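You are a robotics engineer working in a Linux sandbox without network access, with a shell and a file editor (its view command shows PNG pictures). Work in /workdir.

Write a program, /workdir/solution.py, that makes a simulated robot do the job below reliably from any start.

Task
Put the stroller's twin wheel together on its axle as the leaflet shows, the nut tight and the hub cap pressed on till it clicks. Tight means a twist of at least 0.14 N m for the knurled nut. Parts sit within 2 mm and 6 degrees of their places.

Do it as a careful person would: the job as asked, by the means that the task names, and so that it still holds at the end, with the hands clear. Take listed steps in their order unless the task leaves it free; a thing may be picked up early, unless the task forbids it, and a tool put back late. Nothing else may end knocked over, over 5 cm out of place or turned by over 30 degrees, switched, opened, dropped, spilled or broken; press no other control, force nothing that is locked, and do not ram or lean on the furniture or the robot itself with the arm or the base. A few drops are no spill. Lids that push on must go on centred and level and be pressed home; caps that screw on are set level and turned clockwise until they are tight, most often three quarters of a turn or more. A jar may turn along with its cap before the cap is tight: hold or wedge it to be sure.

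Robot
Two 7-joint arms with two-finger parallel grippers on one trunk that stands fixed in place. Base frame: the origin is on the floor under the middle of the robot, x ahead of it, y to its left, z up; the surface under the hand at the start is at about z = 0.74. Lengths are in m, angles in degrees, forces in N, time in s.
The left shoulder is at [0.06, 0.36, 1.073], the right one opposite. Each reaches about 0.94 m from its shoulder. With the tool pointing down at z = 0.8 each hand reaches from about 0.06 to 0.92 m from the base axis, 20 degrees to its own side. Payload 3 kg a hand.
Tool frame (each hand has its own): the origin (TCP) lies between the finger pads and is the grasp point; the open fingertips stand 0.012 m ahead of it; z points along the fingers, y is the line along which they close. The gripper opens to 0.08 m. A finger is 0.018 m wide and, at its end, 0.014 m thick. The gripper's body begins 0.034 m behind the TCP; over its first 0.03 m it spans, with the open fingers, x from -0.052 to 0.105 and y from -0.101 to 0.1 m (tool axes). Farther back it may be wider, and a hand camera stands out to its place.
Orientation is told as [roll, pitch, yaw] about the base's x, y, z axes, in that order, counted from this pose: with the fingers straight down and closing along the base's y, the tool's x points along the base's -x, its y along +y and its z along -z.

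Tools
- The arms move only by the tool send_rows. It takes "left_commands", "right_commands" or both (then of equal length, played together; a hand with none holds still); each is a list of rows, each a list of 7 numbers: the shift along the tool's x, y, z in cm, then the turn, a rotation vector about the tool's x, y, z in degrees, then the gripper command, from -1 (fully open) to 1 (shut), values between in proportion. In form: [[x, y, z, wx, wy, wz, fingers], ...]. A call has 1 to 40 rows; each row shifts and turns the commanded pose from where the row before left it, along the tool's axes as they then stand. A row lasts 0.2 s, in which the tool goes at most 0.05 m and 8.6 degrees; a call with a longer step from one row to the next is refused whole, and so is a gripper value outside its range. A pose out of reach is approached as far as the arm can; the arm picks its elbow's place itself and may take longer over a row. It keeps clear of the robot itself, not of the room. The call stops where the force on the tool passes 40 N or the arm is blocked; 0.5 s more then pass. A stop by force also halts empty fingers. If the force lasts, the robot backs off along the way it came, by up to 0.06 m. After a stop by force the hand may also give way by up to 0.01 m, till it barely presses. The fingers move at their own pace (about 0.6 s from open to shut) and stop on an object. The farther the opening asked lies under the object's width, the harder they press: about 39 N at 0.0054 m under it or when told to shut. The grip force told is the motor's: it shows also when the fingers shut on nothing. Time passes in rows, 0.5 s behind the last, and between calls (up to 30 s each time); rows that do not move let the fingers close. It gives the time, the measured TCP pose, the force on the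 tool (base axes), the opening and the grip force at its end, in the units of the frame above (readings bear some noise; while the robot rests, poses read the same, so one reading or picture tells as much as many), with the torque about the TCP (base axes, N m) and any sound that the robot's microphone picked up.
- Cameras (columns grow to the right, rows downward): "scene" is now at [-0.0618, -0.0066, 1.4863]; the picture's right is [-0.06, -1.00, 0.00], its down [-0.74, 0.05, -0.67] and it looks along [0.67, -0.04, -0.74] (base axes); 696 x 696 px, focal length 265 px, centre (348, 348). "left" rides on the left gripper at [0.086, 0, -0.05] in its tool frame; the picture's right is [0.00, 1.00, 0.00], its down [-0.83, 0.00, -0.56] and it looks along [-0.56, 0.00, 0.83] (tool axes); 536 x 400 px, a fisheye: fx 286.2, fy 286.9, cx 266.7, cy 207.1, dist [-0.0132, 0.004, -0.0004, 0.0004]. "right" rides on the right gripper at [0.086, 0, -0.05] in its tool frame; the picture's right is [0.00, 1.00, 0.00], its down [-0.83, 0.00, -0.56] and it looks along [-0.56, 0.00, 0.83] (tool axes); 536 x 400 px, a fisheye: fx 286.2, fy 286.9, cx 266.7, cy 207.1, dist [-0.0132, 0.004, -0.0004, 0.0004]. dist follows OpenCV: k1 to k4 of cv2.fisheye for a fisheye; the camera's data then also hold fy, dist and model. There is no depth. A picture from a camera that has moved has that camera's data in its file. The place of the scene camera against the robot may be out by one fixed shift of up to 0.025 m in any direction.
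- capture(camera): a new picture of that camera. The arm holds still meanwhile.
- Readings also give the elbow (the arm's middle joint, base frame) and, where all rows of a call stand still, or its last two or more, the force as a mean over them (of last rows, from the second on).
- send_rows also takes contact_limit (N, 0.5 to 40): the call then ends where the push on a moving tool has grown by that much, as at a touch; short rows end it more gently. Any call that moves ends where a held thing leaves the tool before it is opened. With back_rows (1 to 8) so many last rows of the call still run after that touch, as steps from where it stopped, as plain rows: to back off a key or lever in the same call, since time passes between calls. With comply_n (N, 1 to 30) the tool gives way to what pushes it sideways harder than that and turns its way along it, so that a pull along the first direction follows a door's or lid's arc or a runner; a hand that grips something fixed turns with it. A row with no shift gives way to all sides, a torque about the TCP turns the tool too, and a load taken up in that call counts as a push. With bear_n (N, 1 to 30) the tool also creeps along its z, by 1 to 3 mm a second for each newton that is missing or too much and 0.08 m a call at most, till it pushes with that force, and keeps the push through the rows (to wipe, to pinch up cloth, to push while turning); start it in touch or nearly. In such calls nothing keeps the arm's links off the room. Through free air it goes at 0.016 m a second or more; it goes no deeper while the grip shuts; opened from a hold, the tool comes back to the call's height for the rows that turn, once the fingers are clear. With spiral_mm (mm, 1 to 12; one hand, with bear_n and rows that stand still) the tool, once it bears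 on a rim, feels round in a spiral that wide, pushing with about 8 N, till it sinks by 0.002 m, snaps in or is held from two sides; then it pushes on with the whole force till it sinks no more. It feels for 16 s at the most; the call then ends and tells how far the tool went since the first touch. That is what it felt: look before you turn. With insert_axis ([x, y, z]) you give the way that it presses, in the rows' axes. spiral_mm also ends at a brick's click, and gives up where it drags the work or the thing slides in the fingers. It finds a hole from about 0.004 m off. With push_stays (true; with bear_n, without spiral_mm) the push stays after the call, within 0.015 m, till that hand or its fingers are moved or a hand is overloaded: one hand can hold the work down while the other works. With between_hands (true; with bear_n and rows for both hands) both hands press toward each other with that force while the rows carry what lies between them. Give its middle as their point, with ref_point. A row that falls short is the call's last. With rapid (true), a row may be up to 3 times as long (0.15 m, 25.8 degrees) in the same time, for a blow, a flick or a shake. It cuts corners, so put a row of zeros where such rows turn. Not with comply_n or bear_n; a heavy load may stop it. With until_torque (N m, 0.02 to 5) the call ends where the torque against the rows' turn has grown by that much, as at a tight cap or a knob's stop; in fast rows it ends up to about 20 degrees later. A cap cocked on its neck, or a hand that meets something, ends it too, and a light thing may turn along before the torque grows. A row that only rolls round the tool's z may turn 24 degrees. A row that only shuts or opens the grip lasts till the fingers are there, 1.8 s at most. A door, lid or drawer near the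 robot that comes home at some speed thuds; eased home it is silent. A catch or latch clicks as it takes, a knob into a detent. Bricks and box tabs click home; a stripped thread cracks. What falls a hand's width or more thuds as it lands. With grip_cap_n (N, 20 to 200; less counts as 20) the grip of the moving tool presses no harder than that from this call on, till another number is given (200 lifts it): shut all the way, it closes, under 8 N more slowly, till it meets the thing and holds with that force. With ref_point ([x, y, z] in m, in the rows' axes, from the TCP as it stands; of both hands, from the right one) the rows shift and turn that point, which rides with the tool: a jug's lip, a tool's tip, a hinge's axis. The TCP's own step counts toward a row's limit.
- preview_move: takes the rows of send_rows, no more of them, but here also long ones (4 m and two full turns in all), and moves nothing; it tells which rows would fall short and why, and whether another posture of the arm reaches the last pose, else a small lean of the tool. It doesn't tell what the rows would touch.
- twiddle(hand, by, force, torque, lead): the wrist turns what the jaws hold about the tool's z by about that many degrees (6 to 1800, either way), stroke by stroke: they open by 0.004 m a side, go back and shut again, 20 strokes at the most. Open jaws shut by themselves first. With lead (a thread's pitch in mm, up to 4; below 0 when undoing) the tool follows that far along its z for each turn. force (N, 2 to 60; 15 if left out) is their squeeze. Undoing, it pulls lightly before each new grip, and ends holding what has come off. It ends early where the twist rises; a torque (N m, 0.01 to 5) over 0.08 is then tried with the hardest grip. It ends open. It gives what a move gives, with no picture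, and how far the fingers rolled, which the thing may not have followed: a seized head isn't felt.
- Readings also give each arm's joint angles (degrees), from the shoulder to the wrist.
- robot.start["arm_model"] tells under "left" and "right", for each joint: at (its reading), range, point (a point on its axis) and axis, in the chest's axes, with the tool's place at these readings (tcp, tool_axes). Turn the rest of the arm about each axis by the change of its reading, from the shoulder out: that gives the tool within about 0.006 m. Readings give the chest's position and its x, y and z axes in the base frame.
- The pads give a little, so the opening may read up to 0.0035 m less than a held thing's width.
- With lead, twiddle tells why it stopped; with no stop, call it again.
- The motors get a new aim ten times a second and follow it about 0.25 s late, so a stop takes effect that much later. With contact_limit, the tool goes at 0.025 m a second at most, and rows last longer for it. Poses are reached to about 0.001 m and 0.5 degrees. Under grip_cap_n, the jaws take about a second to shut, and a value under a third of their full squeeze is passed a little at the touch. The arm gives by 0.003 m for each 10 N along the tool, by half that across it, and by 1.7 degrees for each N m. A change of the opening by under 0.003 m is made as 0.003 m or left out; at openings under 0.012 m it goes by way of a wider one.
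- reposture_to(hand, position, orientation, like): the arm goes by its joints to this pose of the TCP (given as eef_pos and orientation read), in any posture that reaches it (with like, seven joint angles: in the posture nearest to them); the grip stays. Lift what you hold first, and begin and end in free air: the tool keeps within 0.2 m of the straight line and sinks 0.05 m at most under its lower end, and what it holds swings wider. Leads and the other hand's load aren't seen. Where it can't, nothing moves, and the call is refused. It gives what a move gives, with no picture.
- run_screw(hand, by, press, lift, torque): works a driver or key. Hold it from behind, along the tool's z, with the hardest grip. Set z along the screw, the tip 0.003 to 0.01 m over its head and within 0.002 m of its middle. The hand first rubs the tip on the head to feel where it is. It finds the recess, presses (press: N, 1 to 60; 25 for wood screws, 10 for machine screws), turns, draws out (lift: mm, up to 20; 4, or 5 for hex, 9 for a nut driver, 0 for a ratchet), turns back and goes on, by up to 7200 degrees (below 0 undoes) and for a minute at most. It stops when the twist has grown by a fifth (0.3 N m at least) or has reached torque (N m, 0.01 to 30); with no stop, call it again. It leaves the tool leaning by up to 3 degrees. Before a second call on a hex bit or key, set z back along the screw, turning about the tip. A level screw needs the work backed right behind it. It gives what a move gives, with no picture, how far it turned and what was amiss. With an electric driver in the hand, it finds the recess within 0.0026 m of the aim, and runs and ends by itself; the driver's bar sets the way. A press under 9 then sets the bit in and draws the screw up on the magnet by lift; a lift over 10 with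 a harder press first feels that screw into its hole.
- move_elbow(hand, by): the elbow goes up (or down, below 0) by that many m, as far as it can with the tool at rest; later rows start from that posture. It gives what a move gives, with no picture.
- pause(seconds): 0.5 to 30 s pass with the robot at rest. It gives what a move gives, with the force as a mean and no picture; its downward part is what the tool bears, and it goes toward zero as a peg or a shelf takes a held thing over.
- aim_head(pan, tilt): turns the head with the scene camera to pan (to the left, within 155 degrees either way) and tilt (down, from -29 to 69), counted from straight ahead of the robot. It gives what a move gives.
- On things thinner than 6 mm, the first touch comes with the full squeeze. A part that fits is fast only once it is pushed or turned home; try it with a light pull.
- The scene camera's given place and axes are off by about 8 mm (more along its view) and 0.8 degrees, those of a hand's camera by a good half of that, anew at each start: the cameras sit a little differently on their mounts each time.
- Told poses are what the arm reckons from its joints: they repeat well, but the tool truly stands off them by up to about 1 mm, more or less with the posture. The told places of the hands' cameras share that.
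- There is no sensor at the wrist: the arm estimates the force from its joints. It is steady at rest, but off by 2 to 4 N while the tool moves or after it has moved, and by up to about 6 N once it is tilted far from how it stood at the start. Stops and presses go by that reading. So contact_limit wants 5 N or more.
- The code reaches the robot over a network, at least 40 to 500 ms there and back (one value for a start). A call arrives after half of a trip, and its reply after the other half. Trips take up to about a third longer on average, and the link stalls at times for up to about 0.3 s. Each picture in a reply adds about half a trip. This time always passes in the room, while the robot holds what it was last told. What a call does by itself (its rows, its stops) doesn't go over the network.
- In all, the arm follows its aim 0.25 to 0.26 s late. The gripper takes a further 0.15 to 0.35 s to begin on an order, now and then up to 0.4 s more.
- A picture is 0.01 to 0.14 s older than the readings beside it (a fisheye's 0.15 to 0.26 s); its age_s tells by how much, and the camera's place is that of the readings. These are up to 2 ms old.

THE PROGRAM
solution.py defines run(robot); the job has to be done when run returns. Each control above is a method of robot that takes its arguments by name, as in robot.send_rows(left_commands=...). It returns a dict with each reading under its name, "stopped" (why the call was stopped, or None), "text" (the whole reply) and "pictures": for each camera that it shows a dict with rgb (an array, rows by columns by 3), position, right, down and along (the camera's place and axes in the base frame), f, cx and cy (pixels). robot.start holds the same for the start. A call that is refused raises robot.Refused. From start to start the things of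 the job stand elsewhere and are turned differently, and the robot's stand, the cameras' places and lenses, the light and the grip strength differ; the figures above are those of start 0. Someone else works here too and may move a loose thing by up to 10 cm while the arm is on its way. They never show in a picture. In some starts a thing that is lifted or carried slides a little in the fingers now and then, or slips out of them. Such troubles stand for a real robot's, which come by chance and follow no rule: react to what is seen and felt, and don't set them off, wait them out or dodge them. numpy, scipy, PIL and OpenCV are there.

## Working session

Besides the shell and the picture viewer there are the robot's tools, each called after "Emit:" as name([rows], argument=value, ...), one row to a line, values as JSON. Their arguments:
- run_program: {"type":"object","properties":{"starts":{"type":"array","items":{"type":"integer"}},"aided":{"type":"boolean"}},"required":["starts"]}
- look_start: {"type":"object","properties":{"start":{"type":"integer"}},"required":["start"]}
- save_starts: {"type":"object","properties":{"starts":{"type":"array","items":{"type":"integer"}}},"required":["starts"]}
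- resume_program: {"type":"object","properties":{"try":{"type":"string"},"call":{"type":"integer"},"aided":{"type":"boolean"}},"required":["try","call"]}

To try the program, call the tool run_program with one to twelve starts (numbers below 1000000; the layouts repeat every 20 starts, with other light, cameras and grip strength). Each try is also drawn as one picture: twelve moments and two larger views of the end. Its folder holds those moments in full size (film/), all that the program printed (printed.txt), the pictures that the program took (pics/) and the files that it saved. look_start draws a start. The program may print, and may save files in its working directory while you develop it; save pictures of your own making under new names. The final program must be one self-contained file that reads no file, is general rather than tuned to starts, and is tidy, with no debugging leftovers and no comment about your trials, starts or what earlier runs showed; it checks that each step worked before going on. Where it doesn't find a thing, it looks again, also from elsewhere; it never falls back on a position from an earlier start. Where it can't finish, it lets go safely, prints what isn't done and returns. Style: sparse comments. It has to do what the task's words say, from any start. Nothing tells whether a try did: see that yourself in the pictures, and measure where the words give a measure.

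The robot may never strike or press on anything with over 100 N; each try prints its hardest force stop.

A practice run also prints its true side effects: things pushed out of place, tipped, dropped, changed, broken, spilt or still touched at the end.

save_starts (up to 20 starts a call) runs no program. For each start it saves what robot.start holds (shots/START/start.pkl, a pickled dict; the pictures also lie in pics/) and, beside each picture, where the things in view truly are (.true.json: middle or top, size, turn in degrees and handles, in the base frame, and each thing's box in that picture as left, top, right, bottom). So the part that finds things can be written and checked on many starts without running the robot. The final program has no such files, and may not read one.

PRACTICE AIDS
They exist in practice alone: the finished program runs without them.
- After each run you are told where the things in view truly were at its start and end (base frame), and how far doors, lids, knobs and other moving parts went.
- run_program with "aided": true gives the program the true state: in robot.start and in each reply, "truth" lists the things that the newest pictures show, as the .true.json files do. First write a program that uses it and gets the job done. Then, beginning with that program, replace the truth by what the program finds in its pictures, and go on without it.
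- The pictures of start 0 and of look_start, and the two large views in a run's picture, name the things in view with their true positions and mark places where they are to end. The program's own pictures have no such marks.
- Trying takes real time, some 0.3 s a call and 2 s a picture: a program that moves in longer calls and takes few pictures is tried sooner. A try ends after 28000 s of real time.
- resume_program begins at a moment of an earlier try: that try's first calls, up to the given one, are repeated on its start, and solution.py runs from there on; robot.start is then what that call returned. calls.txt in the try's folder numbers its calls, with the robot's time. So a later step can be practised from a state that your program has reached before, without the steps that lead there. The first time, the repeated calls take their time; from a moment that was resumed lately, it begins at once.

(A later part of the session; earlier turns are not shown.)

```bash
cd /workdir; cat src/10_vision.py
```

```text
"""Puts the stroller's twin wheel together on its axle, in the order of the leaflet."""
from contextlib import suppress
from copy import copy
from dataclasses import dataclass, field, replace
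from functools import cached_property
from itertools import product

import cv2
import numpy as np
from scipy.spatial.transform import Rotation

MM = 0.001
TABLE = 0.74
BOARD = 0.75
STAND = 0.758
UP = np.array([0.0, 0.0, 1.0])
TOOL_DOWN = np.diag([-1.0, 1.0, -1.0])
FINGERTIP = 12 * MM
SIDE = {"left": 1, "right": -1}


class Setback(Exception):
    """A step did not work out; it may be tried again."""


class Refusal(Setback):
    """The robot would not make a move."""


def unit(v):
    return v / (np.linalg.norm(v, axis=-1, keepdims=True) + 1e-12)


def turn(rotvec):
    return Rotation.from_rotvec(rotvec).as_matrix()


def yaw_turn(degrees):
    return turn(np.radians(degrees) * UP)


def swing(a, b):
    """Rotation vector of the shortest turn from direction a to direction b."""
    normal = np.cross(a, b)
    return unit(normal) * np.arctan2(np.linalg.norm(normal), a @ b)


def angle(a, b):
    return np.degrees(np.linalg.norm(swing(a, b)))


def apart(a, b):
    return np.linalg.norm((np.asarray(a)[..., :2] - np.asarray(b)[..., :2]), axis=-1)


@dataclass
class Pose:
    p: np.ndarray
    R: np.ndarray = field(default_factory=lambda: np.eye(3))

    def __matmul__(self, other):
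        return Pose(self.place(other.p), self.R @ other.R)

    def inverse(self):
        return Pose(-self.p @ self.R, self.R.T)

    def place(self, points):
        return points @ self.R.T + self.p

    def local(self, points):
        return (points - self.p) @ self.R

    def moved(self, step):
        return Pose(self.p + step[:3], turn(step[3:]) @ self.R)

    def shifted(self, shift):
        return Pose(self.p + shift, self.R)

    def step_from(self, other):
        return np.r_[self.p - other.p, Rotation.from_matrix(self.R @ other.R.T).as_rotvec()]

    @property
    def axis(self):
        return self.R[:, 2]

    @property
    def tilt(self):
        return angle(self.axis, UP)


# ---------------------------------------------------------------- pictures

class View:
    """A fisheye picture of a hand camera, with the pose of the tool that took it."""

    def __init__(self, picture, tool, opening, mount_fix, cast=None):
        self.picture, self.tool, self.opening, self.cast = picture, tool, opening, cast
        self.rgb = np.asarray(picture["rgb"], np.float32)
        axes = np.array([picture["right"], picture["down"], picture["along"]]).T
        self.told = Pose(np.array(picture["position"], float), Rotation.from_matrix(axes).as_matrix())
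        self.remount(mount_fix)

    def remount(self, fix):
        self.camera = self.told @ Pose(fix[:3], turn(fix[3:]))

    def in_hand(self):
        """The same view with the tool's frame for its world."""
        view = copy(self)
        view.camera, view.tool = self.tool.inverse() @ self.camera, Pose(np.zeros(3))
        return view

    def project(self, points):
        pic = self.picture
        q = self.camera.local(points)
        r = np.hypot(q[..., 0], q[..., 1]) + 1e-12
        t = np.arctan2(r, q[..., 2])
        scale = t * np.polyval([*pic["dist"][::-1], 1.0], t * t) / r
        return np.stack([pic["f"] * scale * q[..., 0] + pic["cx"],
                         pic["fy"] * scale * q[..., 1] + pic["cy"]], -1)

    def sample(self, uv, image=None, method=cv2.INTER_CUBIC):
        uv = uv.astype(np.float32)
        return cv2.remap(self.rgb if image is None else image, uv[..., 0], uv[..., 1],
                         method, borderMode=cv2.BORDER_REPLICATE)

    @cached_property
    def slopes(self):
        """Colour gradients along columns and rows, as contrasts."""
        smooth = cv2.GaussianBlur(self.rgb, (0, 0), 0.9)
        level = cv2.GaussianBlur(smooth.mean(-1), (0, 0), 2.5)[..., None] + 25
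        return [cv2.Sobel(smooth, cv2.CV_32F, *d) / 4 / level for d in ((1, 0), (0, 1))]

    def along_sight(self, point, z):
        """The point at height z that looks the same as the given one."""
        ray = point - self.camera.p
        return self.camera.p + ray * (z - self.camera.p[2]) / ray[2]

    def sees(self, points, margin=1 * MM):
        """Which points lie in the picture and are not hidden by the gripper."""
        uv = self.project(points)
        rows, cols = self.rgb.shape[:2]
        seen = (np.abs(uv - [cols / 2, rows / 2]) < [cols / 2 - 3, rows / 2 - 3]).all(-1)
        seen &= np.hypot(uv[..., 0] - self.picture["cx"], uv[..., 1] - self.picture["cy"]) < 295
        eye = self.tool.local(self.camera.p)
        ray = self.tool.local(points) - eye
        seen &= ray[..., 2] > -0.40 * ray[..., 0]
        inward = 1 / np.where(np.abs(ray) < 1e-9, 1e-9, ray)
        half = self.opening / 2
        for side in (1, -1):
            for out0, out1, z0, z1 in ((0, 15, -10, 12), (9, 30, -34, -4)):
                low = np.array([-9 * MM - margin, side * (half + out0 * MM - margin), z0 * MM - margin])
                high = np.array([9 * MM + margin, side * (half + out1 * MM + margin), z1 * MM + margin])
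                a, b = (low - eye) * inward, (high - eye) * inward
                enter, leave = np.minimum(a, b).max(-1), np.maximum(a, b).min(-1)
                seen &= (enter > leave) | (enter > 1) | (leave < 0)
        return seen


# ---------------------------------------------------------------- part models

ANY = (0.0, 0.0, 0.0)
BRIGHTER = (0.58, 0.58, 0.58)
DARKER = (-0.58, -0.58, -0.58)
WARMER = (0.7, 0.0, -0.7)
COOLER = (-0.7, 0.0, 0.7)
BLUER = (-0.2, 0.0, 1.0)
LESS_RED = (-0.82, 0.41, 0.41)
NEAR, FAR = 1, -1


@dataclass
class Circle:
    """A circular edge (mm from the middle of the top face); tint is the colour change outward."""
    radius: float
    z: float = 0.0
    tint: tuple = ANY
    count: int = 48
    half: int = 0

    def points(self, eye):
        phi = (np.arange(self.count) + 0.5) * 2 * np.pi / self.count
        out = np.stack([np.cos(phi), np.sin(phi), 0 * phi], -1)
        at = (self.radius * out + self.z * UP) * MM
        sight = unit(eye - at)
        shown = self.half * (sight * out).sum(-1) > 0.1 if self.half else sight[:, 2] > 0.12
        return at[shown], np.cross(UP, out)[shown], out[shown]


@dataclass
class Wall:
    """The two outlines of a cylinder between two heights."""
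    radius: float
    top: float
    bottom: float
    tint: tuple = ANY
    count: int = 8

    def points(self, eye):
        radius, away = self.radius * MM, np.hypot(eye[0], eye[1])
        if away < 1.2 * radius or away < 0.25 * np.linalg.norm(eye):
            return (np.zeros((0, 3)),) * 3
        phi = np.arctan2(eye[1], eye[0]) + np.repeat([1, -1], self.count) * np.arccos(radius / away)
        out = np.stack([np.cos(phi), np.sin(phi), 0 * phi], -1)
        z = np.tile(np.linspace(self.top, self.bottom, self.count), 2)
        return radius * out + z[:, None] * MM * UP, np.tile(UP, (len(z), 1)), out


@dataclass(eq=False)
class Kind:
    """A kind of part, with its frame in the middle of its top face.

    The jaws take it across width and down to depth, under a handle that may stand up from that face.
    Seen from above, it has bands of colour (with their radii in mm and a weight) at the height bands_at.
    It shows other edges between the jaws, and others again if it can lie on its side.
    On the axle it is told by its mark: a circle of one colour, and the least share of its edges.
    """
    name: str
    radius: float
    height: float
    width: float
    depth: float
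    bands: list
    edges: list
    held_edges: list = None
    lying_edges: list = None
    mark: tuple = None
    rests_on: float = BOARD
    handle: float = 0.0
    bands_at: float = 0.0

    @property
    def sweep(self):
        return PEDAL + 14 * MM if self is BRACKET else self.radius


def flank(radius, top, bottom):
    """The edges round the part of a cylinder's wall that is in view."""
    return [Circle(radius, z, half=NEAR) for z in (top, bottom)] + [Wall(radius, top - 1, bottom + 1, count=6)]


RIM = Circle(56, -1.5, BRIGHTER, count=96)
ROD = Wall(4, 85, 20, count=16)
MOUTH = [Circle(18.6, 0, BRIGHTER), Circle(22.5, 0, DARKER), Circle(21.4, -27.4, half=NEAR)]
TYRE = 57 * MM
PEDAL = 81 * MM

WHEEL = Kind("loose wheel", 70 * MM, 26 * MM, 34.5 * MM, 5.5 * MM,
             bands=[("dark", 51.5, 55, 0.5), ("pale", 58, 66, 0.5), ("pale", 30, 54, -0.5)],
             edges=[RIM], mark=("dark", 53.5, -1.5, 0.6))
AXLE = replace(WHEEL, name="axle wheel", width=8 * MM, depth=22 * MM, handle=88 * MM)
TWIN = replace(AXLE, name="twin wheel", depth=8 * MM, edges=[replace(RIM, z=73.5)], bands_at=75 * MM)
FASTENED = replace(TWIN, width=27 * MM, depth=10 * MM, handle=92 * MM)
RING = Kind("brake ring", 26 * MM, 8 * MM, 51 * MM, 6.5 * MM,
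            bands=[("red", 6, 22, 1), ("red", 31, 36, -1)],
            edges=[Circle(21.1, 0, LESS_RED, count=60), Circle(4.3, -0.2, BRIGHTER, count=24)],
            mark=("red", 15, 0, 0.3))
WASHER = Kind("washer", 10.5 * MM, 3 * MM, 20 * MM, 6 * MM,
              bands=[("pale", 5.5, 9, 1), ("pale", 12, 15, -1), ("pale", 0, 2.5, -0.5), ("dark", 0, 2.5, -0.3)],
              edges=[Circle(10.5, 0.2, DARKER), Circle(4.5, 0.2, BRIGHTER, count=24)],
              held_edges=[Circle(10.2, 0.3, half=FAR), Circle(10.3, -2.7, half=NEAR),
                          Circle(4.5, 0, half=NEAR, count=24), Circle(4.5, -2.4, half=FAR, count=24)],
              mark=("pale", 7.7, 0, 0.45), rests_on=STAND)
BEARING = Kind("bearing", 11 * MM, 7 * MM, 21 * MM, 8 * MM,
               bands=[("seal", 6.5, 9, 1.3), ("seal", 12, 16, -1), ("seal", 0, 4, -0.5)],
               edges=[Circle(9.3, 0.5, COOLER), Circle(6, 0.5, WARMER, count=32)],
               held_edges=[Circle(10.3, 0.1, half=FAR), Circle(10.65, -6.4, half=NEAR),
                           Circle(9.2, 0.35, COOLER), Circle(6.1, 0.3, WARMER, count=32)],
               lying_edges=flank(10.8, -0.3, -6.7), mark=("seal", 7.7, 0.4, 0.35), rests_on=STAND)
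SPACER = Kind("spacer sleeve", 7 * MM, 22 * MM, 13 * MM, 18 * MM,
              bands=[("brass", 0, 6.5, 1), ("brass", 18, 24, -1), ("other", 18, 24, -0.4)], bands_at=-10 * MM,
              edges=[Circle(6.4, 0, BLUER, half=FAR, count=32), Circle(6.4, -21.5, BLUER, half=NEAR, count=32),
                     Wall(6.6, -3, -19, BLUER, count=10), Circle(4.1, -0.2, BRIGHTER, count=24)],
              mark=("amber", 6.5, -7, 0.12))
SPACER.lying_edges = SPACER.edges
BRACKET = Kind("leg bracket", 19 * MM, 32 * MM, 37.5 * MM, 9 * MM,
               bands=[("red", 0, 9, 1), ("red", 22, 28, -1)], bands_at=-13 * MM,
               edges=[Circle(18.9, 0.4), Circle(11.15, 0, BRIGHTER), Circle(8, -5.5, count=24)],
               held_edges=[Circle(18.2, 0.7, half=FAR), Circle(18.8, -0.15, half=NEAR), Circle(11, -0.35, BRIGHTER),
                           Circle(7.1, -5.5, half=FAR, count=24), Wall(18.8, -14, -28)],
               mark=("grey", 15, 0, 0.3))
NUT = Kind("knurled nut", 14 * MM, 12 * MM, 27 * MM, 9 * MM,
           bands=[("grey", 6.5, 11.5, 0.7), ("dark", 0, 2.5, 0.2), ("grey", 19, 23, -0.5), ("other", 21, 27, -0.5)],
           edges=[Circle(13.55, 0), Circle(4.4, -0.3, BRIGHTER, count=24)],
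           held_edges=[Circle(13.45, 0.3, half=FAR), Circle(13.75, -11.1, half=NEAR),
                       Circle(4.05, -0.5, BRIGHTER, count=24)],
           lying_edges=flank(13.7, -0.2, -11.8), mark=("grey", 12.3, 0, 0.45))
CAP = Kind("hub cap", 22 * MM, 29 * MM, 43 * MM, 14 * MM,
           bands=[("grey", 0, 18, 1), ("other", 35, 42, -1.2), ("dark", 0, 18, -2)], bands_at=-13 * MM,
           edges=[Circle(21.4, -1.6, half=FAR), Circle(22.2, -29, half=NEAR), Wall(22.1, -5, -26, count=10)],
           lying_edges=flank(22.2, -0.5, -28.5), mark=("grey", 19, -1, 0.55))
PEG = Kind("peg", 4 * MM, 8 * MM, 0, 0, bands=[("wood", 0, 2.5, 1), ("wood", 11, 15, -1)], edges=[])

# The leaflet's order, with the height of each part's top over the hub of the axle wheel.
STEPS = [(RING, 8 * MM), (WASHER, 11 * MM), (BEARING, 18 * MM), (SPACER, 40 * MM), (BRACKET, 45 * MM),
         (BEARING, 47 * MM), (WASHER, 50 * MM), (WHEEL, 75 * MM), (WASHER, 78 * MM), (NUT, 92 * MM), (CAP, 98 * MM)]


# ---------------------------------------------------------------- fitting models to edges

class Trace:
    """The edges of a model that a view should show, and where it shows them."""

    def __init__(self, edges, pose, view):
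        eye = pose.local(view.camera.p)
        parts = [e.points(eye) for e in edges]
        at, along, out = (np.concatenate([p[i] for p in parts]) for i in range(3))
        edge = np.concatenate([np.full(len(p[0]), i) for i, p in enumerate(parts)])
        seen = view.sees(pose.place(at))
        self.view, self.at, self.edge = view, at[seen], edge[seen]
        self.tint = np.array([e.tint for e in edges])[self.edge]
        self.uv, ahead, outside = (view.project(pose.place(self.at + 1e-4 * d))
                                   for d in (0, along[seen], out[seen]))
        normal = unit(ahead - self.uv)[:, ::-1] * [1, -1]
        self.normal = normal * np.where((normal * (outside - self.uv)).sum(-1) < 0, -1, 1)[:, None]

    def strength(self, change):
        tint = self.tint[:, None, :]
        return np.where(tint.any(-1), (change * tint).sum(-1), np.linalg.norm(change, axis=-1))

    def sweep(self, pose, shifts):
        """How well the picture's gradients suit the model at each shift from the pose."""
        if len(self.at) < 12:
            return np.zeros(len(shifts))
        uv = self.view.project(pose.place(self.at)[:, None] + shifts)
        gx, gy = (self.view.sample(uv, g, cv2.INTER_LINEAR) for g in self.view.slopes)
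        nx, ny = self.normal.T[:, :, None, None].astype(np.float32)
        excess = self.strength(gx * nx + gy * ny) - np.linalg.norm(gx * ny - gy * nx, axis=-1)
        return np.sqrt((excess / 0.4).clip(0, 1)).sum(0) / max(len(self.at), 40)

    def measure(self, reach):
        """Finds the edge along each normal; found holds the weights of the points."""
        self.target, self.found = self.uv, np.zeros(len(self.uv))
        if not len(self.uv):
            return self
        steps = np.arange(-np.ceil(reach) - 1.5, np.ceil(reach) + 1.6, 0.5)
        line = self.uv[:, None] + steps[:, None] * self.normal[:, None]
        across = self.normal[:, None, ::-1] * [1, -1]
        colour = sum(self.view.sample(line + k * across) for k in (-1, 0, 1)) / 3
        size = self.strength(colour[:, 4:] - colour[:, :-4])
        contrast = size / (colour.mean((1, 2))[:, None] + 25)
        steps = steps[3:-3]
        before, here, after = size[:, :-2], size[:, 1:-1], size[:, 2:]
        merit = np.sqrt(contrast[:, 1:-1].clip(0, 1.5)) * np.exp(-0.5 * (steps / reach) ** 2)
        merit *= (here >= before) & (here > after)
        pick = np.arange(len(merit)), merit.argmax(1)
        shift = 0.25 * (before[pick] - after[pick]) / np.minimum(before[pick] - 2 * here[pick] + after[pick], -1e-6)
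        self.target = self.uv + (steps[pick[1]] + shift.clip(-0.3, 0.3))[:, None] * self.normal
        self.found = (merit[pick] > 0) * ((contrast[:, 1:-1][pick] - 0.05) / 0.15).clip(0, 1)
        return self

    def misses(self, pose):
        return ((self.view.project(pose.place(self.at)) - self.target) * self.normal).sum(-1)

    def weights(self, pose, limit):
        return self.found * (1 - (self.misses(pose) / limit) ** 2).clip(0) ** 2


def gauss_newton(residuals, x, steps=1):
    for _ in range(steps):
        r = residuals(x)
        jacobian = np.stack([(residuals(x + d) - r) / 1e-6 for d in 1e-6 * np.eye(len(x))], -1)
        x = x - np.linalg.lstsq(jacobian, r, rcond=None)[0]
    return x


def leeway(x, y, z, roll, pitch, yaw):
    """Spread of a pose, from mm and degrees."""
    return np.r_[np.array([x, y, z]) * MM, np.radians([roll, pitch, yaw])]


def fit(edges, views, pose, spread, expected=None, reaches=(3, 2, 1.5, 1.2)):
    """Draws a pose onto the edges in the views. Returns it and the share of edges found."""
    expected = expected or pose
    for reach in reaches:
        traces = [Trace(edges, pose, v).measure(reach) for v in views]
        for limit in (2.0 * reach, 1.0 * reach):
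            roots = [np.sqrt(t.weights(pose, limit)) for t in traces]

            def residuals(step):
                tried = pose.moved(step)
                return np.concatenate([w * t.misses(tried) for w, t in zip(roots, traces)]
                                      + [tried.step_from(expected) / spread])

            pose = pose.moved(gauss_newton(residuals, np.zeros(6)))
    agree = np.concatenate([t.weights(pose, 1.5) for t in traces])
    return pose, agree.sum() / max(len(agree), 24)


def lattice(spans, step):
    """Shifts on a regular grid, given in mm."""
    axes = [np.arange(-(s // step), s // step + 1) * step * MM for s in spans]
    return np.stack(np.meshgrid(*axes), -1).reshape(-1, 3)


def best_guesses(edges, view, guesses, shifts, keep):
    """Slides each guess to where it suits the view best, and keeps the best of them."""
    ranked = []
    for guess in guesses:
        scores = Trace(edges, guess, view).sweep(guess, shifts)
        ranked.append((scores.max(), guess.shifted(shifts[scores.argmax()])))
    return [pose for _, pose in sorted(ranked, key=lambda r: -r[0])[:keep]]
```

```bash
cd /workdir; cat src/20_find.py
```

```text
# ---------------------------------------------------------------- finding things by colour

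def ramp(value, zero, one):
    return np.clip((value - zero) / (one - zero), 0, 1)


def tones(rgb):
    """Warmth, rosiness and lightness of colours."""
    r, g, b = np.moveaxis(np.log(rgb.clip(0) + 8), -1, 0)
    return np.stack([(r - b) / 2, r + b - 2 * g, (r + g + b) / 3], -1)


def colour_cast(views):
    """A camera's tones of a neutral grey, taken from the blue board."""
    seen = np.concatenate([tones(v.rgb[:280:4, ::4]).reshape(-1, 3) for v in views])
    blue = seen[(seen[:, 0] < -0.07) & (seen[:, 2] > 4.0)]
    return np.median(blue, 0) + [0.20, 0.01, 0] if len(blue) > 200 else np.array([0.02, 0.02, 4.65])


def colours(rgb, cast):
    warm, rosy, light = np.moveaxis(tones(rgb) - cast.astype(np.float32), -1, 0)
    neutral = ramp(np.abs(warm), 0.15, 0.08) * ramp(np.abs(rosy), 0.2, 0.1)
    red, brass = ramp(rosy, 0.35, 0.6), ramp(rosy, -0.35, -0.6)
    wood = ramp(warm, 0.12, 0.2) * ramp(warm, 0.62, 0.52) * ramp(rosy, -0.03, -0.09) * (1 - brass)
    board = ramp(warm, -0.09, -0.14) * ramp(light, -1.3, -1.0)
    return {"red": red, "brass": brass, "wood": wood, "board": board, "other": 1 - wood - board,
            "seal": ramp(warm, 0.05, 0.15) * (1 - wood) * (1 - red) * (1 - brass),
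            "amber": ramp(warm, 0.4, 0.6) * (1 - red),
            "grey": neutral * ramp(light, -0.75, -0.5),
            "pale": neutral * ramp(light, -0.4, -0.1),
            "dark": ramp(light, -0.35, -0.65)}


class Grid:
    """A raster over the table: rows run along x and columns along y."""

    def __init__(self, low, high, cell):
        self.low, self.cell = np.array(low, float), cell
        self.shape = tuple(((np.array(high) - self.low) / cell).astype(int) + 1)

    def points(self, z):
        xy = np.moveaxis(np.indices(self.shape), 0, -1) * self.cell + self.low
        return np.dstack([xy, np.full(self.shape, z)])

    def index(self, points):
        cells = np.rint((points[..., :2] - self.low) / self.cell).astype(int)
        return cells[..., 0].clip(0, self.shape[0] - 1), cells[..., 1].clip(0, self.shape[1] - 1)

    def top_view(self, view, z):
        """The colour classes as they would lie at height z, and where they are seen."""
        points = self.points(z)
        seen = view.sees(points[::3, ::3], margin=4 * MM).repeat(3, 0).repeat(3, 1)
        return colours(view.sample(view.project(points)), view.cast), seen[:self.shape[0], :self.shape[1]]

    def band(self, inner, outer):
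        n = int(outer * MM / self.cell) + 1
        r = np.hypot(*np.mgrid[-n:n + 1, -n:n + 1]) * self.cell / MM
        soft = self.cell / MM / 2
        kernel = ramp(r, outer + soft, outer - soft) * (ramp(r, inner - soft, inner + soft) if inner else 1)
        return (kernel / kernel.sum()).astype(np.float32)


def pitch_for(axis):
    """The tool's pitch at which an axis, given in the tool's axes, stands upright."""
    return np.degrees(np.arctan2(axis[0], -axis[2]))


def tilt_left(axis):
    """The tilt that such an axis keeps with the hand leant as far as the table allows."""
    return max(0, pitch_for(axis) - 46, -24 - pitch_for(axis))


WORK_LOW, WORK_HIGH = np.array([0.25, -0.7]), np.array([1.05, 0.7])


@dataclass(eq=False)
class Thing:
    """A part at a pose. An inverted one is the cap with its mouth where the pose has its top."""
    kind: Kind
    pose: Pose
    score: float = 0.0
    view: View = None
    lost: bool = False
    inverted: bool = False

    @property
    def middle(self):
        return self.pose.place(-self.kind.height / 2 * UP)

    @property
    def top(self):
        return self.pose.place(self.kind.handle * UP)

    @property
    def foot(self):
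        """The height of its lowest point."""
        kind, slant = self.kind, np.sin(np.radians(self.pose.tilt))
        return self.middle[2] - min(kind.radius, TYRE) * slant - kind.height / 2 * abs(self.pose.axis[2])

    @property
    def lying(self):
        return self.pose.tilt > 60

    @property
    def edges(self):
        if self.lying and self.kind.lying_edges:
            return self.kind.lying_edges
        return MOUTH if self.inverted else self.kind.edges

    @property
    def other_end(self):
        return Pose(self.pose.place(-self.kind.height * UP), self.pose.R * [1, -1, -1])

    @property
    def tumbled(self):
        return self.lying or self.inverted

    def upward(self, tool):
        """The way along its axis that is to point up, in the axes of a tool. Only the cap has a wrong way up."""
        axis = self.pose.axis @ tool.R
        if self.lying and self.kind is not CAP:
            return min(axis, -axis, key=tilt_left)
        return -axis if self.inverted else axis

    def width(self, tool):
        """Its size between the jaws of a tool."""
        return self.kind.height if abs(self.pose.axis @ tool.R[:, 1]) > 0.8 else self.kind.width

    def lose(self, near):
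        self.pose, self.lost, self.inverted = Pose(np.r_[near[:2], BOARD + self.kind.height]), True, False

    def discs(self):
        """Upright cylinders that hold its shape, each as the middle of its top and a radius."""
        kind, pose = self.kind, self.pose
        top = 2 * self.middle[2] - self.foot
        slant = np.sin(np.radians(pose.tilt))
        shape = [(np.r_[self.middle[:2], top], np.hypot(kind.radius, kind.height / 2 * slant))]
        if kind.handle:
            shape += [(pose.place(z * kind.handle * UP), 5 * MM) for z in (0.4, 0.7, 1)]
        if kind is BRACKET:
            shape += [(pose.place(np.array([x, 0, -4]) * MM), 12 * MM) for x in range(-84, 76, 6)]
            shape += [(pose.place(np.array([PEDAL, 0, 0])), 19 * MM)]
        return [] if self.lost else shape


def sightings(kind, view, around=None, fallen=False, span=0.14):
    """The places in a view whose colours suit a kind of part (if fallen: whose size does), the best first."""
    centre, span = (view.camera.p, 0.42) if around is None else (around, span + kind.radius)
    low, high = np.maximum(centre[:2] - span, WORK_LOW), np.minimum(centre[:2] + span, WORK_HIGH)
    grid = Grid(low, np.maximum(high, low + 0.05), 1.3 * MM if kind.radius < 15 * MM else 2 * MM)
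    z = kind.rests_on + kind.height + kind.bands_at
    classes, seen = grid.top_view(view, z)
    seen = seen.astype(np.float32)
    score, cover, r = 0, 1, kind.radius / MM
    blob = [("other", 0, 0.55 * r, 0.5), ("other", 1.3 * r + 4, 1.3 * r + 10, -0.5)]
    for colour, inner, outer, weight in blob if fallen else kind.bands:
        kernel = grid.band(inner, outer)
        shown = cv2.filter2D(seen, -1, kernel, borderType=cv2.BORDER_CONSTANT)
        amount = cv2.filter2D(classes[colour] * seen, -1, kernel, borderType=cv2.BORDER_CONSTANT)
        score, cover = score + weight * amount / np.maximum(shown, 0.3), np.minimum(cover, shown)
    score = cv2.GaussianBlur(score * ramp(cover, 0.45, 0.85), (0, 0), 1.0)
    size = 2 * int(max(kind.radius, 15 * MM) / grid.cell) + 1
    peaks = (score > 0.25) & (score >= cv2.dilate(score, np.ones((size, size), np.uint8)))
    places = grid.points(z)
    found = [Thing(kind, Pose(places[i, j]), float(score[i, j]), view) for i, j in np.argwhere(peaks)]
    if kind is BRACKET:
        found = [bracket_from_pedal(t, grid, classes["pale"] * seen) for t in found]
    return sorted(found, key=lambda t: -t.score)


def bracket_from_pedal(pedal, grid, pale):
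    """Follows the pale bar that leaves the red pedal. The bracket's x axis points at the pedal."""
    yaws = np.radians(np.arange(0, 360, 2))
    along = np.stack([np.cos(yaws), np.sin(yaws)], -1)[:, None, None]
    across = along[..., ::-1] * [-1, 1]
    lengths = np.r_[22:66:4, 98:160:4][:, None, None] * MM

    def amount(offsets):
        at = pedal.pose.p[:2] - lengths * along + np.array(offsets)[:, None] * MM * across
        return pale[grid.index(at)].mean((1, 2))

    bar = amount([-8, -4, 0, 4, 8]) - 0.6 * amount([-30, -24, 24, 30]) - 0.1 * amount([-16, 16])
    best = bar.argmax()
    R = turn(yaws[best] * UP)
    top = pedal.pose.p - PEDAL * R[:, 0]
    top[2] = BOARD + BRACKET.height
    return Thing(BRACKET, Pose(top, R), min(pedal.score + 0.3, 1.0) * bar[best], pedal.view)


# ---------------------------------------------------------------- measuring a part's pose

SURE = 0.42


def resting(kind, axis, level, sighting):
    """The pose of a part with that axis which rests at that level, where it was sighted."""
    thing = Thing(kind, Pose(np.zeros(3), turn(swing(UP, axis)) @ sighting.pose.R))
    middle_z = level + thing.middle[2] - thing.foot
    shown = (kind.height / 2 + kind.bands_at) * axis[2] * axis
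    if kind is BRACKET:
        return thing.pose.shifted(np.r_[sighting.pose.p[:2], middle_z] - thing.middle * UP)
    return thing.pose.shifted(sighting.view.along_sight(sighting.pose.p, middle_z + shown[2]) - shown - thing.middle)


def locate(sighting, views, lowest):
    """Fits a sighted part, which may lie level, lean on an edge or lie on its side, but not under the lowest level."""
    kind = sighting.kind
    levels = [z for z in (TABLE, BOARD, STAND) if lowest <= z <= kind.rests_on]
    compass = [yaw_turn(a)[:, 0] for a in range(0, 360, 15)]
    lean = np.arcsin(min(0.5, (BOARD - TABLE) / (1.33 * kind.radius)))
    shifts = lattice((21, 21, 0) if kind is BRACKET else (12, 12, 0), 1.2)
    reaches = (5, 3, 2, 1.5, 1.2)

    def settled(edges, start):
        spread = leeway(5, 5, 3, 6, 6, 10 if edges is kind.lying_edges else 1)
        pose, _ = fit(edges, views, start, spread, reaches=reaches)
        thing = Thing(kind, pose, view=sighting.view, inverted=edges is MOUTH)
        level = min(levels, key=lambda z: abs(z - thing.foot))
        axis = UP if pose.tilt < 45 else unit(pose.axis * [1, 1, 0])
        if angle(axis, pose.axis) < min(6.0, 0.45 * np.degrees(lean)) and abs(level - thing.foot) < 4.5 * MM:
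            thing.pose = Pose(pose.p, turn(swing(pose.axis, axis)) @ pose.R)
            thing.pose = thing.pose.shifted((level - thing.foot) * UP)
            spread = leeway(5, 5, 0.01, 0.01, 0.01, 1) if axis is UP else leeway(5, 5, 0.3, 1, 1, 10)
            thing.pose, _ = fit(edges, views, thing.pose, spread)
            thing.score = fit(edges, views, thing.pose, leeway(1, 1, 0.5, 0.5, 0.5, 1), reaches=reaches[2:])[1] + 0.03
        else:
            thing.pose, share = fit(edges, views, pose, leeway(5, 5, 5, 10, 10, 1), reaches=reaches[3:])
            thing.score = share - 0.1 * ramp(lowest - thing.foot, 2 * MM, 6 * MM)
        if thing.inverted or thing.pose.tilt > 40:
            thing.score -= {SPACER: 0.0, CAP: 0.1}.get(kind, 0.2)
        return thing

    ways = [(kind.edges, [(UP, z) for z in levels])]
    if kind is not SPACER:
        ways += [(kind.edges, [(turn(k * lean * d) @ UP, lowest) for k in (0.75, 1.3) for d in compass[::3]])]
    if kind is CAP:
        ways += [(MOUTH, rests) for _, rests in ways]
    if kind.lying_edges:
        ways += [(kind.lying_edges, product(compass[:12], levels))]
    found = []
    for edges, rests in ways:
        guesses = [resting(kind, axis, z, sighting) for axis, z in rests]
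        found += [settled(edges, start) for start in best_guesses(edges, sighting.view, guesses, shifts, 3)]
    return max(found, key=lambda t: (t.inverted and t.score > SURE, t.score))


def openness(cap, end, view):
    """Above 0 where a view looks into the dark mouth of a cap on its side, below 0 where it shows the closed end."""
    patch = lattice((6, 6, 0), 3)
    patches = end.place(patch), cap.middle + CAP.radius * UP + patch
    face, wall = (view.sample(view.project(p)[None]).mean() for p in patches)
    facing = unit(end.local(view.camera.p))[2]
    note("mouth", "facing %.2f ratio %.2f" % (facing, face / wall))
    return ramp(facing, 0.1, 0.3) * (0.4 - face / wall)


def colour_share(kind, pose, views):
    """How much of a part on the axle shows the colour that it should have."""
    colour, radius, z, _ = kind.mark
    shares = []
    for view in views:
        near = pose.local(view.camera.p) * [1, 1, 0]
        points = pose.place(Circle(radius, z, half=NEAR).points(10 * near)[0])
        shares.append(colours(view.sample(view.project(points)[None]), view.cast)[colour].mean())
    return np.mean(shares)


def height_on_axle(kind, seat, tip, views):
    """How far above its seat a part sits on the axle, or None if it is not there."""
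    edges = kind.held_edges if kind in (NUT, BRACKET) else kind.edges
    rises = np.arange(0, tip[2] + kind.height - seat.p[2], 1 * MM)[:, None] * UP
    cocked = [Pose(seat.p, turn(np.radians(14) * yaw_turn(a)[:, 0])) for a in range(0, 360, 60)]
    found = []
    for start in [seat] + best_guesses(edges, views[0], [seat] + cocked, rises, 3):
        pose, share = fit(edges, views, start, leeway(0.7, 0.7, 3, 4, 4, 1))
        colour = colour_share(kind, pose, views)
        note("     dz %.1f dxy %.1f tilt %.1f share %.2f colour %.2f" % ((pose.p[2] - seat.p[2]) / MM, apart(pose.p, seat.p) / MM, pose.tilt, share, colour))
        if share > kind.mark[3] and colour > 0.5 and apart(pose.p, seat.p) < 5 * MM:
            found.append((share + 0.1 * (start is seat), pose.p[2] - seat.p[2]))
    return max(found)[1] if found else None


def pedal_turn(bracket, view):
    """The bracket's pose turned about its boss till its x axis points at the pedal."""
    turns = [bracket.R @ yaw_turn(a) for a in range(-24, 25)]
    patch = lattice((6, 12, 0), 3) + [PEDAL, 0, -3 * MM]
    points = np.array([patch @ R.T + bracket.p for R in turns])
    red = (colours(view.sample(view.project(points)), view.cast)["red"] * view.sees(points)).mean(1)
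    best = np.flatnonzero(red >= 0.9 * red.max())
    return Pose(bracket.p, turns[best[len(best) // 2]]) if red.max() > 0.6 else bracket


def fit_in_hand(kind, hold, views):
    """Where a part lies between the jaws: it is centred there, but may have slid down or swung."""
    views, edges = [v.in_hand() for v in views], kind.held_edges or kind.edges
    pivot = hold.place(-min(kind.height, kind.depth) / 2 * UP)
    swung = [Pose(pivot + R @ (hold.p - pivot), R @ hold.R)
             for R in (turn([0, np.radians(a), 0]) for a in np.arange(-28, 29, 4))]
    shifts = lattice((1.2, 0, kind.depth / 2 / MM + 3), 0.6) + kind.depth / 2 * UP
    best, share = fit(edges, views, hold, leeway(0.4, 0.4, 0.7, 0.7, 1.5, 0.7))
    merit = share + 0.05
    for start in best_guesses(edges, views[-1], swung, shifts, 5):
        expected = min(swung, key=lambda pose: angle(pose.axis, start.axis))
        pose, found = fit(edges, views, start, leeway(0.6, 0.4, 5, 0.7, 6, 0.7), expected)
        doubt = 0.003 * angle(pose.axis, hold.axis) + 8 * abs(pose.p[2] - hold.p[2])
        if found - doubt > merit:
            best, share, merit = pose, found, found - doubt
    return best, share


def rod_share(wheel, views):
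    """How plainly an axle stands up from a wheel."""
    shares = []
    for view in views:
        pose, share = fit([RIM], [view], wheel.pose, leeway(9, 9, 9, 5, 5, 1), reaches=(14, 9, 5, 3, 2))
        if share > 0.5:
            pose, _ = fit([RIM, ROD], [view], pose, leeway(9, 9, 9, 5, 5, 1), reaches=(2, 1.5))
            shares += list(Trace([ROD], pose, view).measure(1.2).weights(pose, 1.5))
    return sum(shares) / max(len(shares), 16)


def calibrate(views, guess, fix, level):
    """Finds how a camera sits on its hand from views of one wheel. Returns the fix and the share of rim found."""
    def wheel(x):
        thing = Thing(AXLE, Pose(guess.p, turn(np.r_[x[9:], 0])))
        return thing.pose.shifted(x[6:9] + (level - thing.foot) * UP)

    x = np.r_[fix, np.zeros(3), swing(UP, guess.axis)[:2]]
    spread = np.r_[leeway(8, 8, 10, 1, 1, 1), 0.05, 0.05, 1e-5, 0.2, 0.2]
    for reach in (18, 14, 10, 6, 4, 2, 1.5, 1.5):
        for view in views:
            view.remount(x[:6])
        traces = [Trace([RIM], wheel(x), v).measure(reach) for v in views]
        roots = [np.sqrt(t.weights(wheel(x), 1.5 * reach)) for t in traces]

        def residuals(y):
            for view in views:
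                view.remount(y[:6])
            pose = wheel(y)
            return np.concatenate([w * t.misses(pose) for w, t in zip(roots, traces)] + [y / spread])

        x = gauss_newton(residuals, x, 2)
    residuals(x)
    return x[:6], wheel(x), np.concatenate([t.weights(wheel(x), 1.0) for t in traces]).mean()
```

```bash
cd /workdir; cat src/30_bench.py src/50_plan.py
```

```text
# ---------------------------------------------------------------- the workbench

LOOSE = (WHEEL, BRACKET, RING, WASHER, BEARING, CAP, SPACER, NUT)
SHOULDER = {hand: np.array([0.06, 0.36 * side, 1.073]) for hand, side in SIDE.items()}
ELBOW_ROOM = 0.61
LEAFLET_SLOPE = np.tan(np.radians(70))


def shared_room(places):
    """How far places lie inside the region where both hands can work."""
    reach = np.maximum(*(apart(places, shoulder) for shoulder in SHOULDER.values()))
    return np.minimum.reduce([0.77 - reach, 0.15 - np.abs(places[..., 1]), places[..., 0] - 0.38])


class Bench:
    """What is known of the table: its surfaces, what stands at the back and where the parts are."""

    def __init__(self, views, axle=None):
        self.grid = Grid(WORK_LOW, WORK_HIGH + [0.1, 0], 2 * MM)
        self.axle, self.things, self.stack = axle, [axle] if axle else [], []
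        self.stands, self.bumps = [], []
        self.on_board = self.rectangle(self.surface(views, "board", BOARD) > 0.5)
        self.map_bare(views)
        self.floor = np.where(self.on_board, BOARD, TABLE)
        places = self.grid.points(0)
        self.centre = places[self.on_board].mean(0)
        self.aside = np.abs(places[..., 1] - self.centre[1])
        self.fixed = np.maximum(self.floor, self.backdrop(self.surface(views, "grey", TABLE)))
        self.fixed += self.aside > ELBOW_ROOM

    def surface(self, views, colour, z):
        """Where any of the views shows a colour at that height."""
        return np.max([classes[colour] * seen for classes, seen in (self.grid.top_view(v, z) for v in views)], 0)

    def map_bare(self, views):
        board, wood = self.surface(views, "board", BOARD), self.surface(views, "wood", TABLE)
        self.bare = np.where(self.on_board, board, wood) > 0.5

    @staticmethod
    def rectangle(blue):
        blue = cv2.morphologyEx(blue.astype(np.uint8), cv2.MORPH_OPEN, np.ones((5, 5), np.uint8))
        count, labels, stats, _ = cv2.connectedComponentsWithStats(blue)
        if count < 2:
            raise Setback("the board with the parts is not to be seen")
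        areas = stats[1:, cv2.CC_STAT_AREA]
        large = np.isin(labels, 1 + np.flatnonzero(areas > 0.2 * areas.max()))
        corners = cv2.boxPoints(cv2.minAreaRect(cv2.findNonZero(large.astype(np.uint8))))
        return cv2.fillConvexPoly(np.zeros(blue.shape, np.uint8), np.rint(corners).astype(np.int32), 1) > 0

    def backdrop(self, neutral):
        """Heights of the leaflet and of whatever else is heaped behind the board."""
        cell = self.grid.cell
        rows, columns = (np.arange(n) for n in self.grid.shape)
        back = np.median([c.max() for c in map(np.flatnonzero, self.on_board.T) if len(c)])
        self.back = self.grid.low[0] + back * cell
        ahead = cv2.blur((~self.bare).astype(np.float32), (1, 20), anchor=(0, 0))
        blocked = (ahead > 0.85) & ~self.bare & (rows[:, None] > back + 2)
        foot = np.where(blocked.any(0), blocked.argmax(0), rows[-1]).astype(float)
        sheet = cv2.blur(neutral, (5, 25), anchor=(2, 0))[foot.astype(int), columns] > 0.6
        sheet &= (foot < back + 0.12 / cell) & self.on_board.any(0)
        if sheet.sum() > 40:
            lines = [foot[c] + s * (columns - c) for s in np.arange(-0.2, 0.2, 0.01) for c in columns[sheet][::8]]
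            line = max(lines, key=lambda f: (np.abs(f - foot)[sheet] < 1.5).sum() - (foot - f > 3)[sheet].sum())
            first, last = columns[sheet][[0, -1]]
            sheet[max(first - 4, 0):last + 5] = True
            foot[sheet] = line[sheet]
        leaflet = ((rows[:, None] - foot + 2) * cell * LEAFLET_SLOPE).clip(0, 0.28)
        heap = (1.3 * self.inset(rows[:, None] >= foot)).clip(0, 0.10)
        return TABLE + np.where(sheet, leaflet, heap)

    @property
    def next_kind(self):
        return STEPS[min(len(self.stack), len(STEPS) - 1)][0]

    def without(self, thing):
        """The bench as it would be with a thing taken off it."""
        bench = copy(self)
        bench.things = [t for t in self.things if t is not thing]
        bench.stack = [] if thing is self.axle else self.stack
        return bench

    def heights(self, margin, extra=(), swept=True):
        """A height map of everything, grown sideways by the margin. Parts on the axle may point any way."""
        grown = int(round(margin / self.grid.cell))
        heights = cv2.dilate(self.fixed.astype(np.float32), np.ones((2 * grown + 1,) * 2, np.uint8))
        discs = [d for t in self.things for d in t.discs()] + list(extra)
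        discs += [(top, 7 * MM) for top in self.stands]
        discs += [(self.axle.pose.p + seat * UP, kind.sweep if swept else kind.radius) for kind, seat in self.stack]
        for top, radius in discs:
            n = int((radius + margin) / self.grid.cell) + 2
            i, j = self.grid.index(top)
            i, j = np.ogrid[max(i - n, 0):min(i + n, heights.shape[0]), max(j - n, 0):min(j + n, heights.shape[1])]
            x, y = self.grid.low - top[:2]
            inside = np.hypot(x + i * self.grid.cell, y + j * self.grid.cell) < radius + margin
            heights[i, j] = np.where(inside, np.maximum(heights[i, j], top[2]), heights[i, j])
        return heights

    def taken(self, place):
        return any(apart(place, t.middle) < 0.013 for t in self.things if not t.lost)

    def unexplained(self, sightings):
        """Leaves out sightings off the table, and those that are really something else that is known."""
        heights = self.heights(5 * MM, swept=False)
        heights[heights <= STAND + 1 * MM] = 0
        table = cv2.blur(self.bare.astype(np.float32), (101, 101)) > 0.25
        levels = np.arange(BOARD + 5 * MM, 0.88, 3 * MM)

        def explained(s):
            shown = [s.pose.p] + [s.pose.place(np.array([PEDAL, 0, BRACKET.bands_at]))] * (s.kind is BRACKET)
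            lines = np.array([s.view.along_sight(point, z) for point in shown for z in levels])
            return (heights[self.grid.index(lines)] > lines[:, 2]).any() or self.taken(s.pose.p)

        return [s for s in sightings if table[self.grid.index(s.pose.p)] and not explained(s)]

    def candidates(self, kind, views, around=None, any_way=True):
        """Sightings of a kind, upright or lying any way, one for each place; steep views count for more."""
        ways = [False] + [True] * (any_way and kind in (BEARING, NUT, CAP))
        found = self.unexplained([s for v in views for fallen in ways for s in sightings(kind, v, around, fallen)])
        for s in found:
            s.score *= 1 - 0.3 * ramp(angle(s.view.camera.p - s.pose.p, UP), 20, 60)
        places = []
        for s in sorted(found, key=lambda s: -s.score):
            if all(apart(s.pose.p, other.pose.p) > max(1.5 * kind.radius, 0.02) for other in places):
                places.append(s)
        return places

    def find_axle(self, views):
        """Tells the wheel with the axle from the loose one."""
        wheels = self.candidates(WHEEL, views)[:3]
        for wheel in wheels:
            wheel.pose = resting(WHEEL, UP, self.level_for(WHEEL, wheel.pose.p), wheel)
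        rods = [rod_share(wheel, views) for wheel in wheels]
        note("rods", np.round(rods, 2))
        if max(rods, default=0) < 0.45:
            raise Setback("the wheel with the axle is not to be seen")
        self.axle = Thing(AXLE, wheels[int(np.argmax(rods))].pose)
        self.things.append(self.axle)

    def find_parts(self, views):
        """Lists all parts, each at its likeliest place, or as lost."""
        for kind in LOOSE:
            found = self.candidates(kind, views, any_way=False)
            for _ in range(sum(k is kind for k, _ in STEPS)):
                thing = found.pop(0) if found else Thing(kind, Pose(self.centre), lost=True)
                if not thing.lost:
                    thing.pose = resting(kind, UP, self.level_for(kind, thing.pose.p), thing)
                self.things.append(thing)
        stands = [t for t in self.things if t.kind.rests_on == STAND and not t.lost]
        pegs = [s for view in views for s in sightings(PEG, view) if s.score > 0.5]
        stands += [peg for peg in pegs if self.lowest_near(peg.pose.p, 0.02) == BOARD]
        self.stands = [np.r_[t.pose.p[:2], STAND] for t in stands]

    def add_to_axle(self, thing, seat):
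        self.things.remove(thing)
        self.stack.append((thing.kind, seat))
        self.axle.kind = {WHEEL: TWIN, NUT: FASTENED}.get(thing.kind, self.axle.kind)

    def level_for(self, kind, place):
        return kind.rests_on if self.on_board[self.grid.index(place)] else TABLE

    def lowest_near(self, place, distance):
        return BOARD if self.inset(self.on_board)[self.grid.index(place)] > distance else TABLE

    def lift_needed(self, heights, points):
        """How far each set of points has to rise to clear a height map."""
        return (heights[self.grid.index(points)] - points[..., 2]).max(-1)

    def inset(self, region):
        """How far each cell of a region lies from its edge."""
        return cv2.distanceTransform(region.astype(np.uint8), cv2.DIST_L2, 5) * self.grid.cell

    def free_spots(self, thing, hand, least):
        """Bare, level places for a hand to put a thing, at least so far from its old one, the handiest first."""
        radius = thing.kind.sweep
        places = self.grid.points(0) + self.floor[..., None] * UP
        own = [apart(places, top) < size + 20 * MM for top, size in thing.discs()]
        bare = cv2.medianBlur(np.any([self.bare, *own], 0).astype(np.uint8), 3) > 0
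        level = np.maximum(self.inset(bare & self.on_board), self.inset(bare & ~self.on_board))
        room = self.inset(self.without(thing).heights(0) < self.floor + 2 * MM)
        reach = apart(places, SHOULDER[hand])
        way = apart(places, thing.pose.p)
        cost = way + 0.06 * ~self.on_board + 4 * (radius + 30 * MM - level).clip(0)
        allowed = (room > radius + 15 * MM) & (level > min(radius + 8 * MM, 65 * MM)) & (way >= least)
        allowed &= (places[..., 0] > 0.38) & (self.aside < 0.42)
        if thing is self.axle:
            cost += 3 * (0.17 - room).clip(0) + 3 * (0.07 - shared_room(places)).clip(0)
            allowed &= shared_room(places) > 0.02
        else:
            cost += 5 * (radius + (0.11 if thing.tumbled else 0.05) - room).clip(0) + 4 * (0.52 - reach).clip(0)
            allowed &= (reach < 0.72) & (apart(places, self.axle.pose.p) > 0.2) & (places[..., 0] < self.back - 0.11)
            allowed &= places[..., 1] * SIDE[hand] > (0.0 if thing.tumbled else -0.15)
        spots = []
        while allowed.any() and len(spots) < (24 if thing.tumbled else 6):
            best = np.unravel_index(np.where(allowed, cost, np.inf).argmin(), cost.shape)
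            spots.append(places[best])
            allowed &= apart(places, places[best]) > 0.04
        return spots
# ---------------------------------------------------------------- planning grips

LEANS = [*range(-24, 25, 4), 30, 36, 42]


@dataclass
class Grip:
    """A way to take a thing. A firm grip is fit for the axle; a grounded one has the fingertips on the table."""
    arm: Arm
    tool: Pose
    opening: float
    firm: bool
    grounded: bool
    cost: float


def upright(R, axis):
    """The turn of the tool, from R, that stands a held part's axis (in tool axes) upright."""
    return turn(swing(R @ axis, UP)) @ R


def approaches(thing, cramped):
    """Poses of the tool round a thing, each with its lean, its roll and how far the jaws are askew of the thing."""
    kind, axis = thing.kind, thing.pose.axis
    leans = LEANS + [-30] * (thing.tumbled and kind is CAP) + [-42, -36, -30, -18, -14] * cramped
    rolls = (0, 8, -8, 14, -14, 20, -20) if cramped and kind is BRACKET else (0,)
    heading = axis if thing.pose.tilt > 1 else thing.pose.R[:, 0]
    for yaw in np.arange(0, 360, 10) + np.degrees(np.arctan2(heading[1], heading[0])):
        level = tool_pose(thing.top, yaw).R
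        skew = abs(level[:, 1] @ axis)
        endwise = thing.lying and cramped and skew > 0.96
        if skew > (0.4 if thing.lying else 0.1) and not endwise:
            continue
        contacts = [thing.top - kind.depth / 2 * axis]
        square = np.degrees(np.arctan2(-level[:, 0] @ axis, axis[2]))
        if thing.lying:
            contacts, square = [thing.middle + k * MM * level[:, 0] for k in (5, 0, -4)[:1 + 2 * cramped]], 0.0
        for contact, lean, roll in product(contacts, leans, rolls):
            R = tool_pose(contact, yaw, square + lean, roll).R
            yield Pose(contact - (FINGERTIP - kind.depth / 2) * R[:, 2], R), lean, roll, skew


def plan_grip(bench, arms, thing, cramped=False):
    """The best way to take a thing from above without touching anything else, or None."""
    kind = thing.kind
    extra = [(top, 10 * MM) for top in bench.bumps] + (thing.discs()[1:] if kind is BRACKET else [])
    tight, roomy = (bench.without(thing).heights(margin * MM, extra) for margin in (1.5, 5))
    around = (bench.without(thing) if kind.handle else bench).heights((3 if cramped else 8) * MM)
    most_lift = kind.depth / 2 + (-2.5 if thing.lying else 2 if kind is BRACKET else 1) * MM
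    grips = []
    for tool, lean, roll, skew in approaches(thing, cramped):
        able, width = [arm for arm in arms if arm.reaches(tool)], thing.width(tool)
        for play in (18 * MM, (10 + 15 * skew) * MM) if able else ():
            fingers = tool.place(finger_points(width + 4 * MM, width + play))
            lift = max(0, bench.lift_needed(tight, fingers) + 0.8 * MM,
                       bench.lift_needed(around, tool.place(BODY)) + 3 * MM)
            if lift > most_lift:
                continue
            if kind in (NUT, CAP, BRACKET):
                firm = abs(lean) <= (4 if kind is BRACKET else 0) and lift < 2.5 * MM and skew < 0.04
            else:
                firm = abs(lean) <= 16
            firm = firm and not (roll or thing.tumbled)
            grounded = lift - bench.lift_needed(bench.floor, fingers) < 1 * MM
            cost = 0.25 * tilt_left(thing.upward(tool)) if thing.tumbled else 0.1 * abs(lean)
            cost += 10 * (not firm) + (1 if kind is CAP else 3) * (lean < -24)
            cost += 0.2 * abs(roll) + 20 * skew + 0.5 * lift / MM + 0.5 * (play < 18 * MM)
            cost += 1.5 * (bench.lift_needed(roomy, fingers) > lift)
            for arm in able:
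                strain = (arm.twist(tool) / 120) ** 2 + 40 * max(0, arm.stretch(tool) - 0.69) + arm.strain(tool)
                strain += 2 * arms.index(arm)
                grips.append(Grip(arm, tool.shifted(lift * UP), width + play, firm, grounded, cost + strain))
    if not grips and not cramped:
        return plan_grip(bench, arms, thing, cramped=True)
    return min(grips, key=lambda g: g.cost, default=None)


def plan_set_down(bench, arm, spots):
    """The tool's pose for standing the held thing on one of the spots, as upright as the hand allows."""
    kind, hold = arm.thing.kind, arm.hold
    tight, around = (bench.without(arm.thing).heights(margin * MM) for margin in (4, 8))
    fingers = finger_points(arm.span, arm.span + 12 * MM)
    yaw_now, pitch_now, _ = arm.angles(arm.aim)
    pitch_upright = np.clip(pitch_for(hold.axis), -60, 60) if arm.span == kind.width else 0.0
    steady = max(30, np.degrees(np.arctan2(kind.radius, kind.height / 2)) - 12)
    pitches = np.linspace(pitch_upright, pitch_now, int(abs(pitch_upright - pitch_now) / 2.5) + 2)
    options = []
    for (rank, spot), yaw in product(enumerate(spots), yaw_now + np.arange(-180, 180, 15)):
        for pitch in pitches:
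            tool = tool_pose([0, 0, 0], yaw, pitch)
            held = Thing(kind, tool @ hold)
            tool = tool.shifted(spot - np.r_[held.middle[:2], held.foot])
            topples = steady < held.pose.tilt < 80 or 114 < held.pose.tilt < 165
            if topples or bench.lift_needed(around, tool.place(BODY)) > -2 * MM or not arm.reaches(tool):
                continue
            drop = max(0, bench.lift_needed(tight, tool.place(fingers)))
            if drop < 5 * MM:
                effort = abs(arm.angles(tool)[0] - yaw_now) / 120 + 10 * arm.strain(tool)
                cost = rank + 3 * max(0, held.pose.tilt - 16) + 15 * max(0, drop / MM - 1) + effort
                options.append((cost, tool.shifted(drop * UP)))
            if drop < 1 * MM:
                break
    if not options:
        raise Setback(f"there is no room to set the {kind.name} down")
    return min(options, key=lambda o: o[0])[1]


def over(place, yaw, hold):
    """The tool's pose that holds a part upright with the middle of its top at a place."""
    R = upright(tool_pose(place, yaw).R, hold.axis)
    return Pose(place - R @ hold.p, R)


def plan_threading(bench, arm, place):
    """The yaw for bringing the held part down the axle: within reach, clear of things, with a plain backdrop."""
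    kind, around = arm.thing.kind, bench.without(bench.axle).heights(10 * MM)
    options = []
    for yaw in arm.middle_yaw(place) + np.arange(-TWIST + 10, TWIST - 9, 5):
        tool = over(place, yaw, arm.hold)
        if arm.reaches(tool) and bench.lift_needed(around, tool.place(BODY)) < 0:
            cost = (arm.twist(tool) / 120) ** 2 + 2 * max(0, -tool.R[0, 0]) + 20 * max(0, arm.stretch(tool) - 0.66)
            cost += arm.strain(tool) - 3 * (kind is BRACKET) * (tool @ arm.hold).R[1, 0]
            options.append((-yaw if kind is NUT else cost, yaw))
    if not options:
        raise Setback(f"the {arm.hand} hand cannot bring the {kind.name} over the axle")
    return min(options)[1]
```

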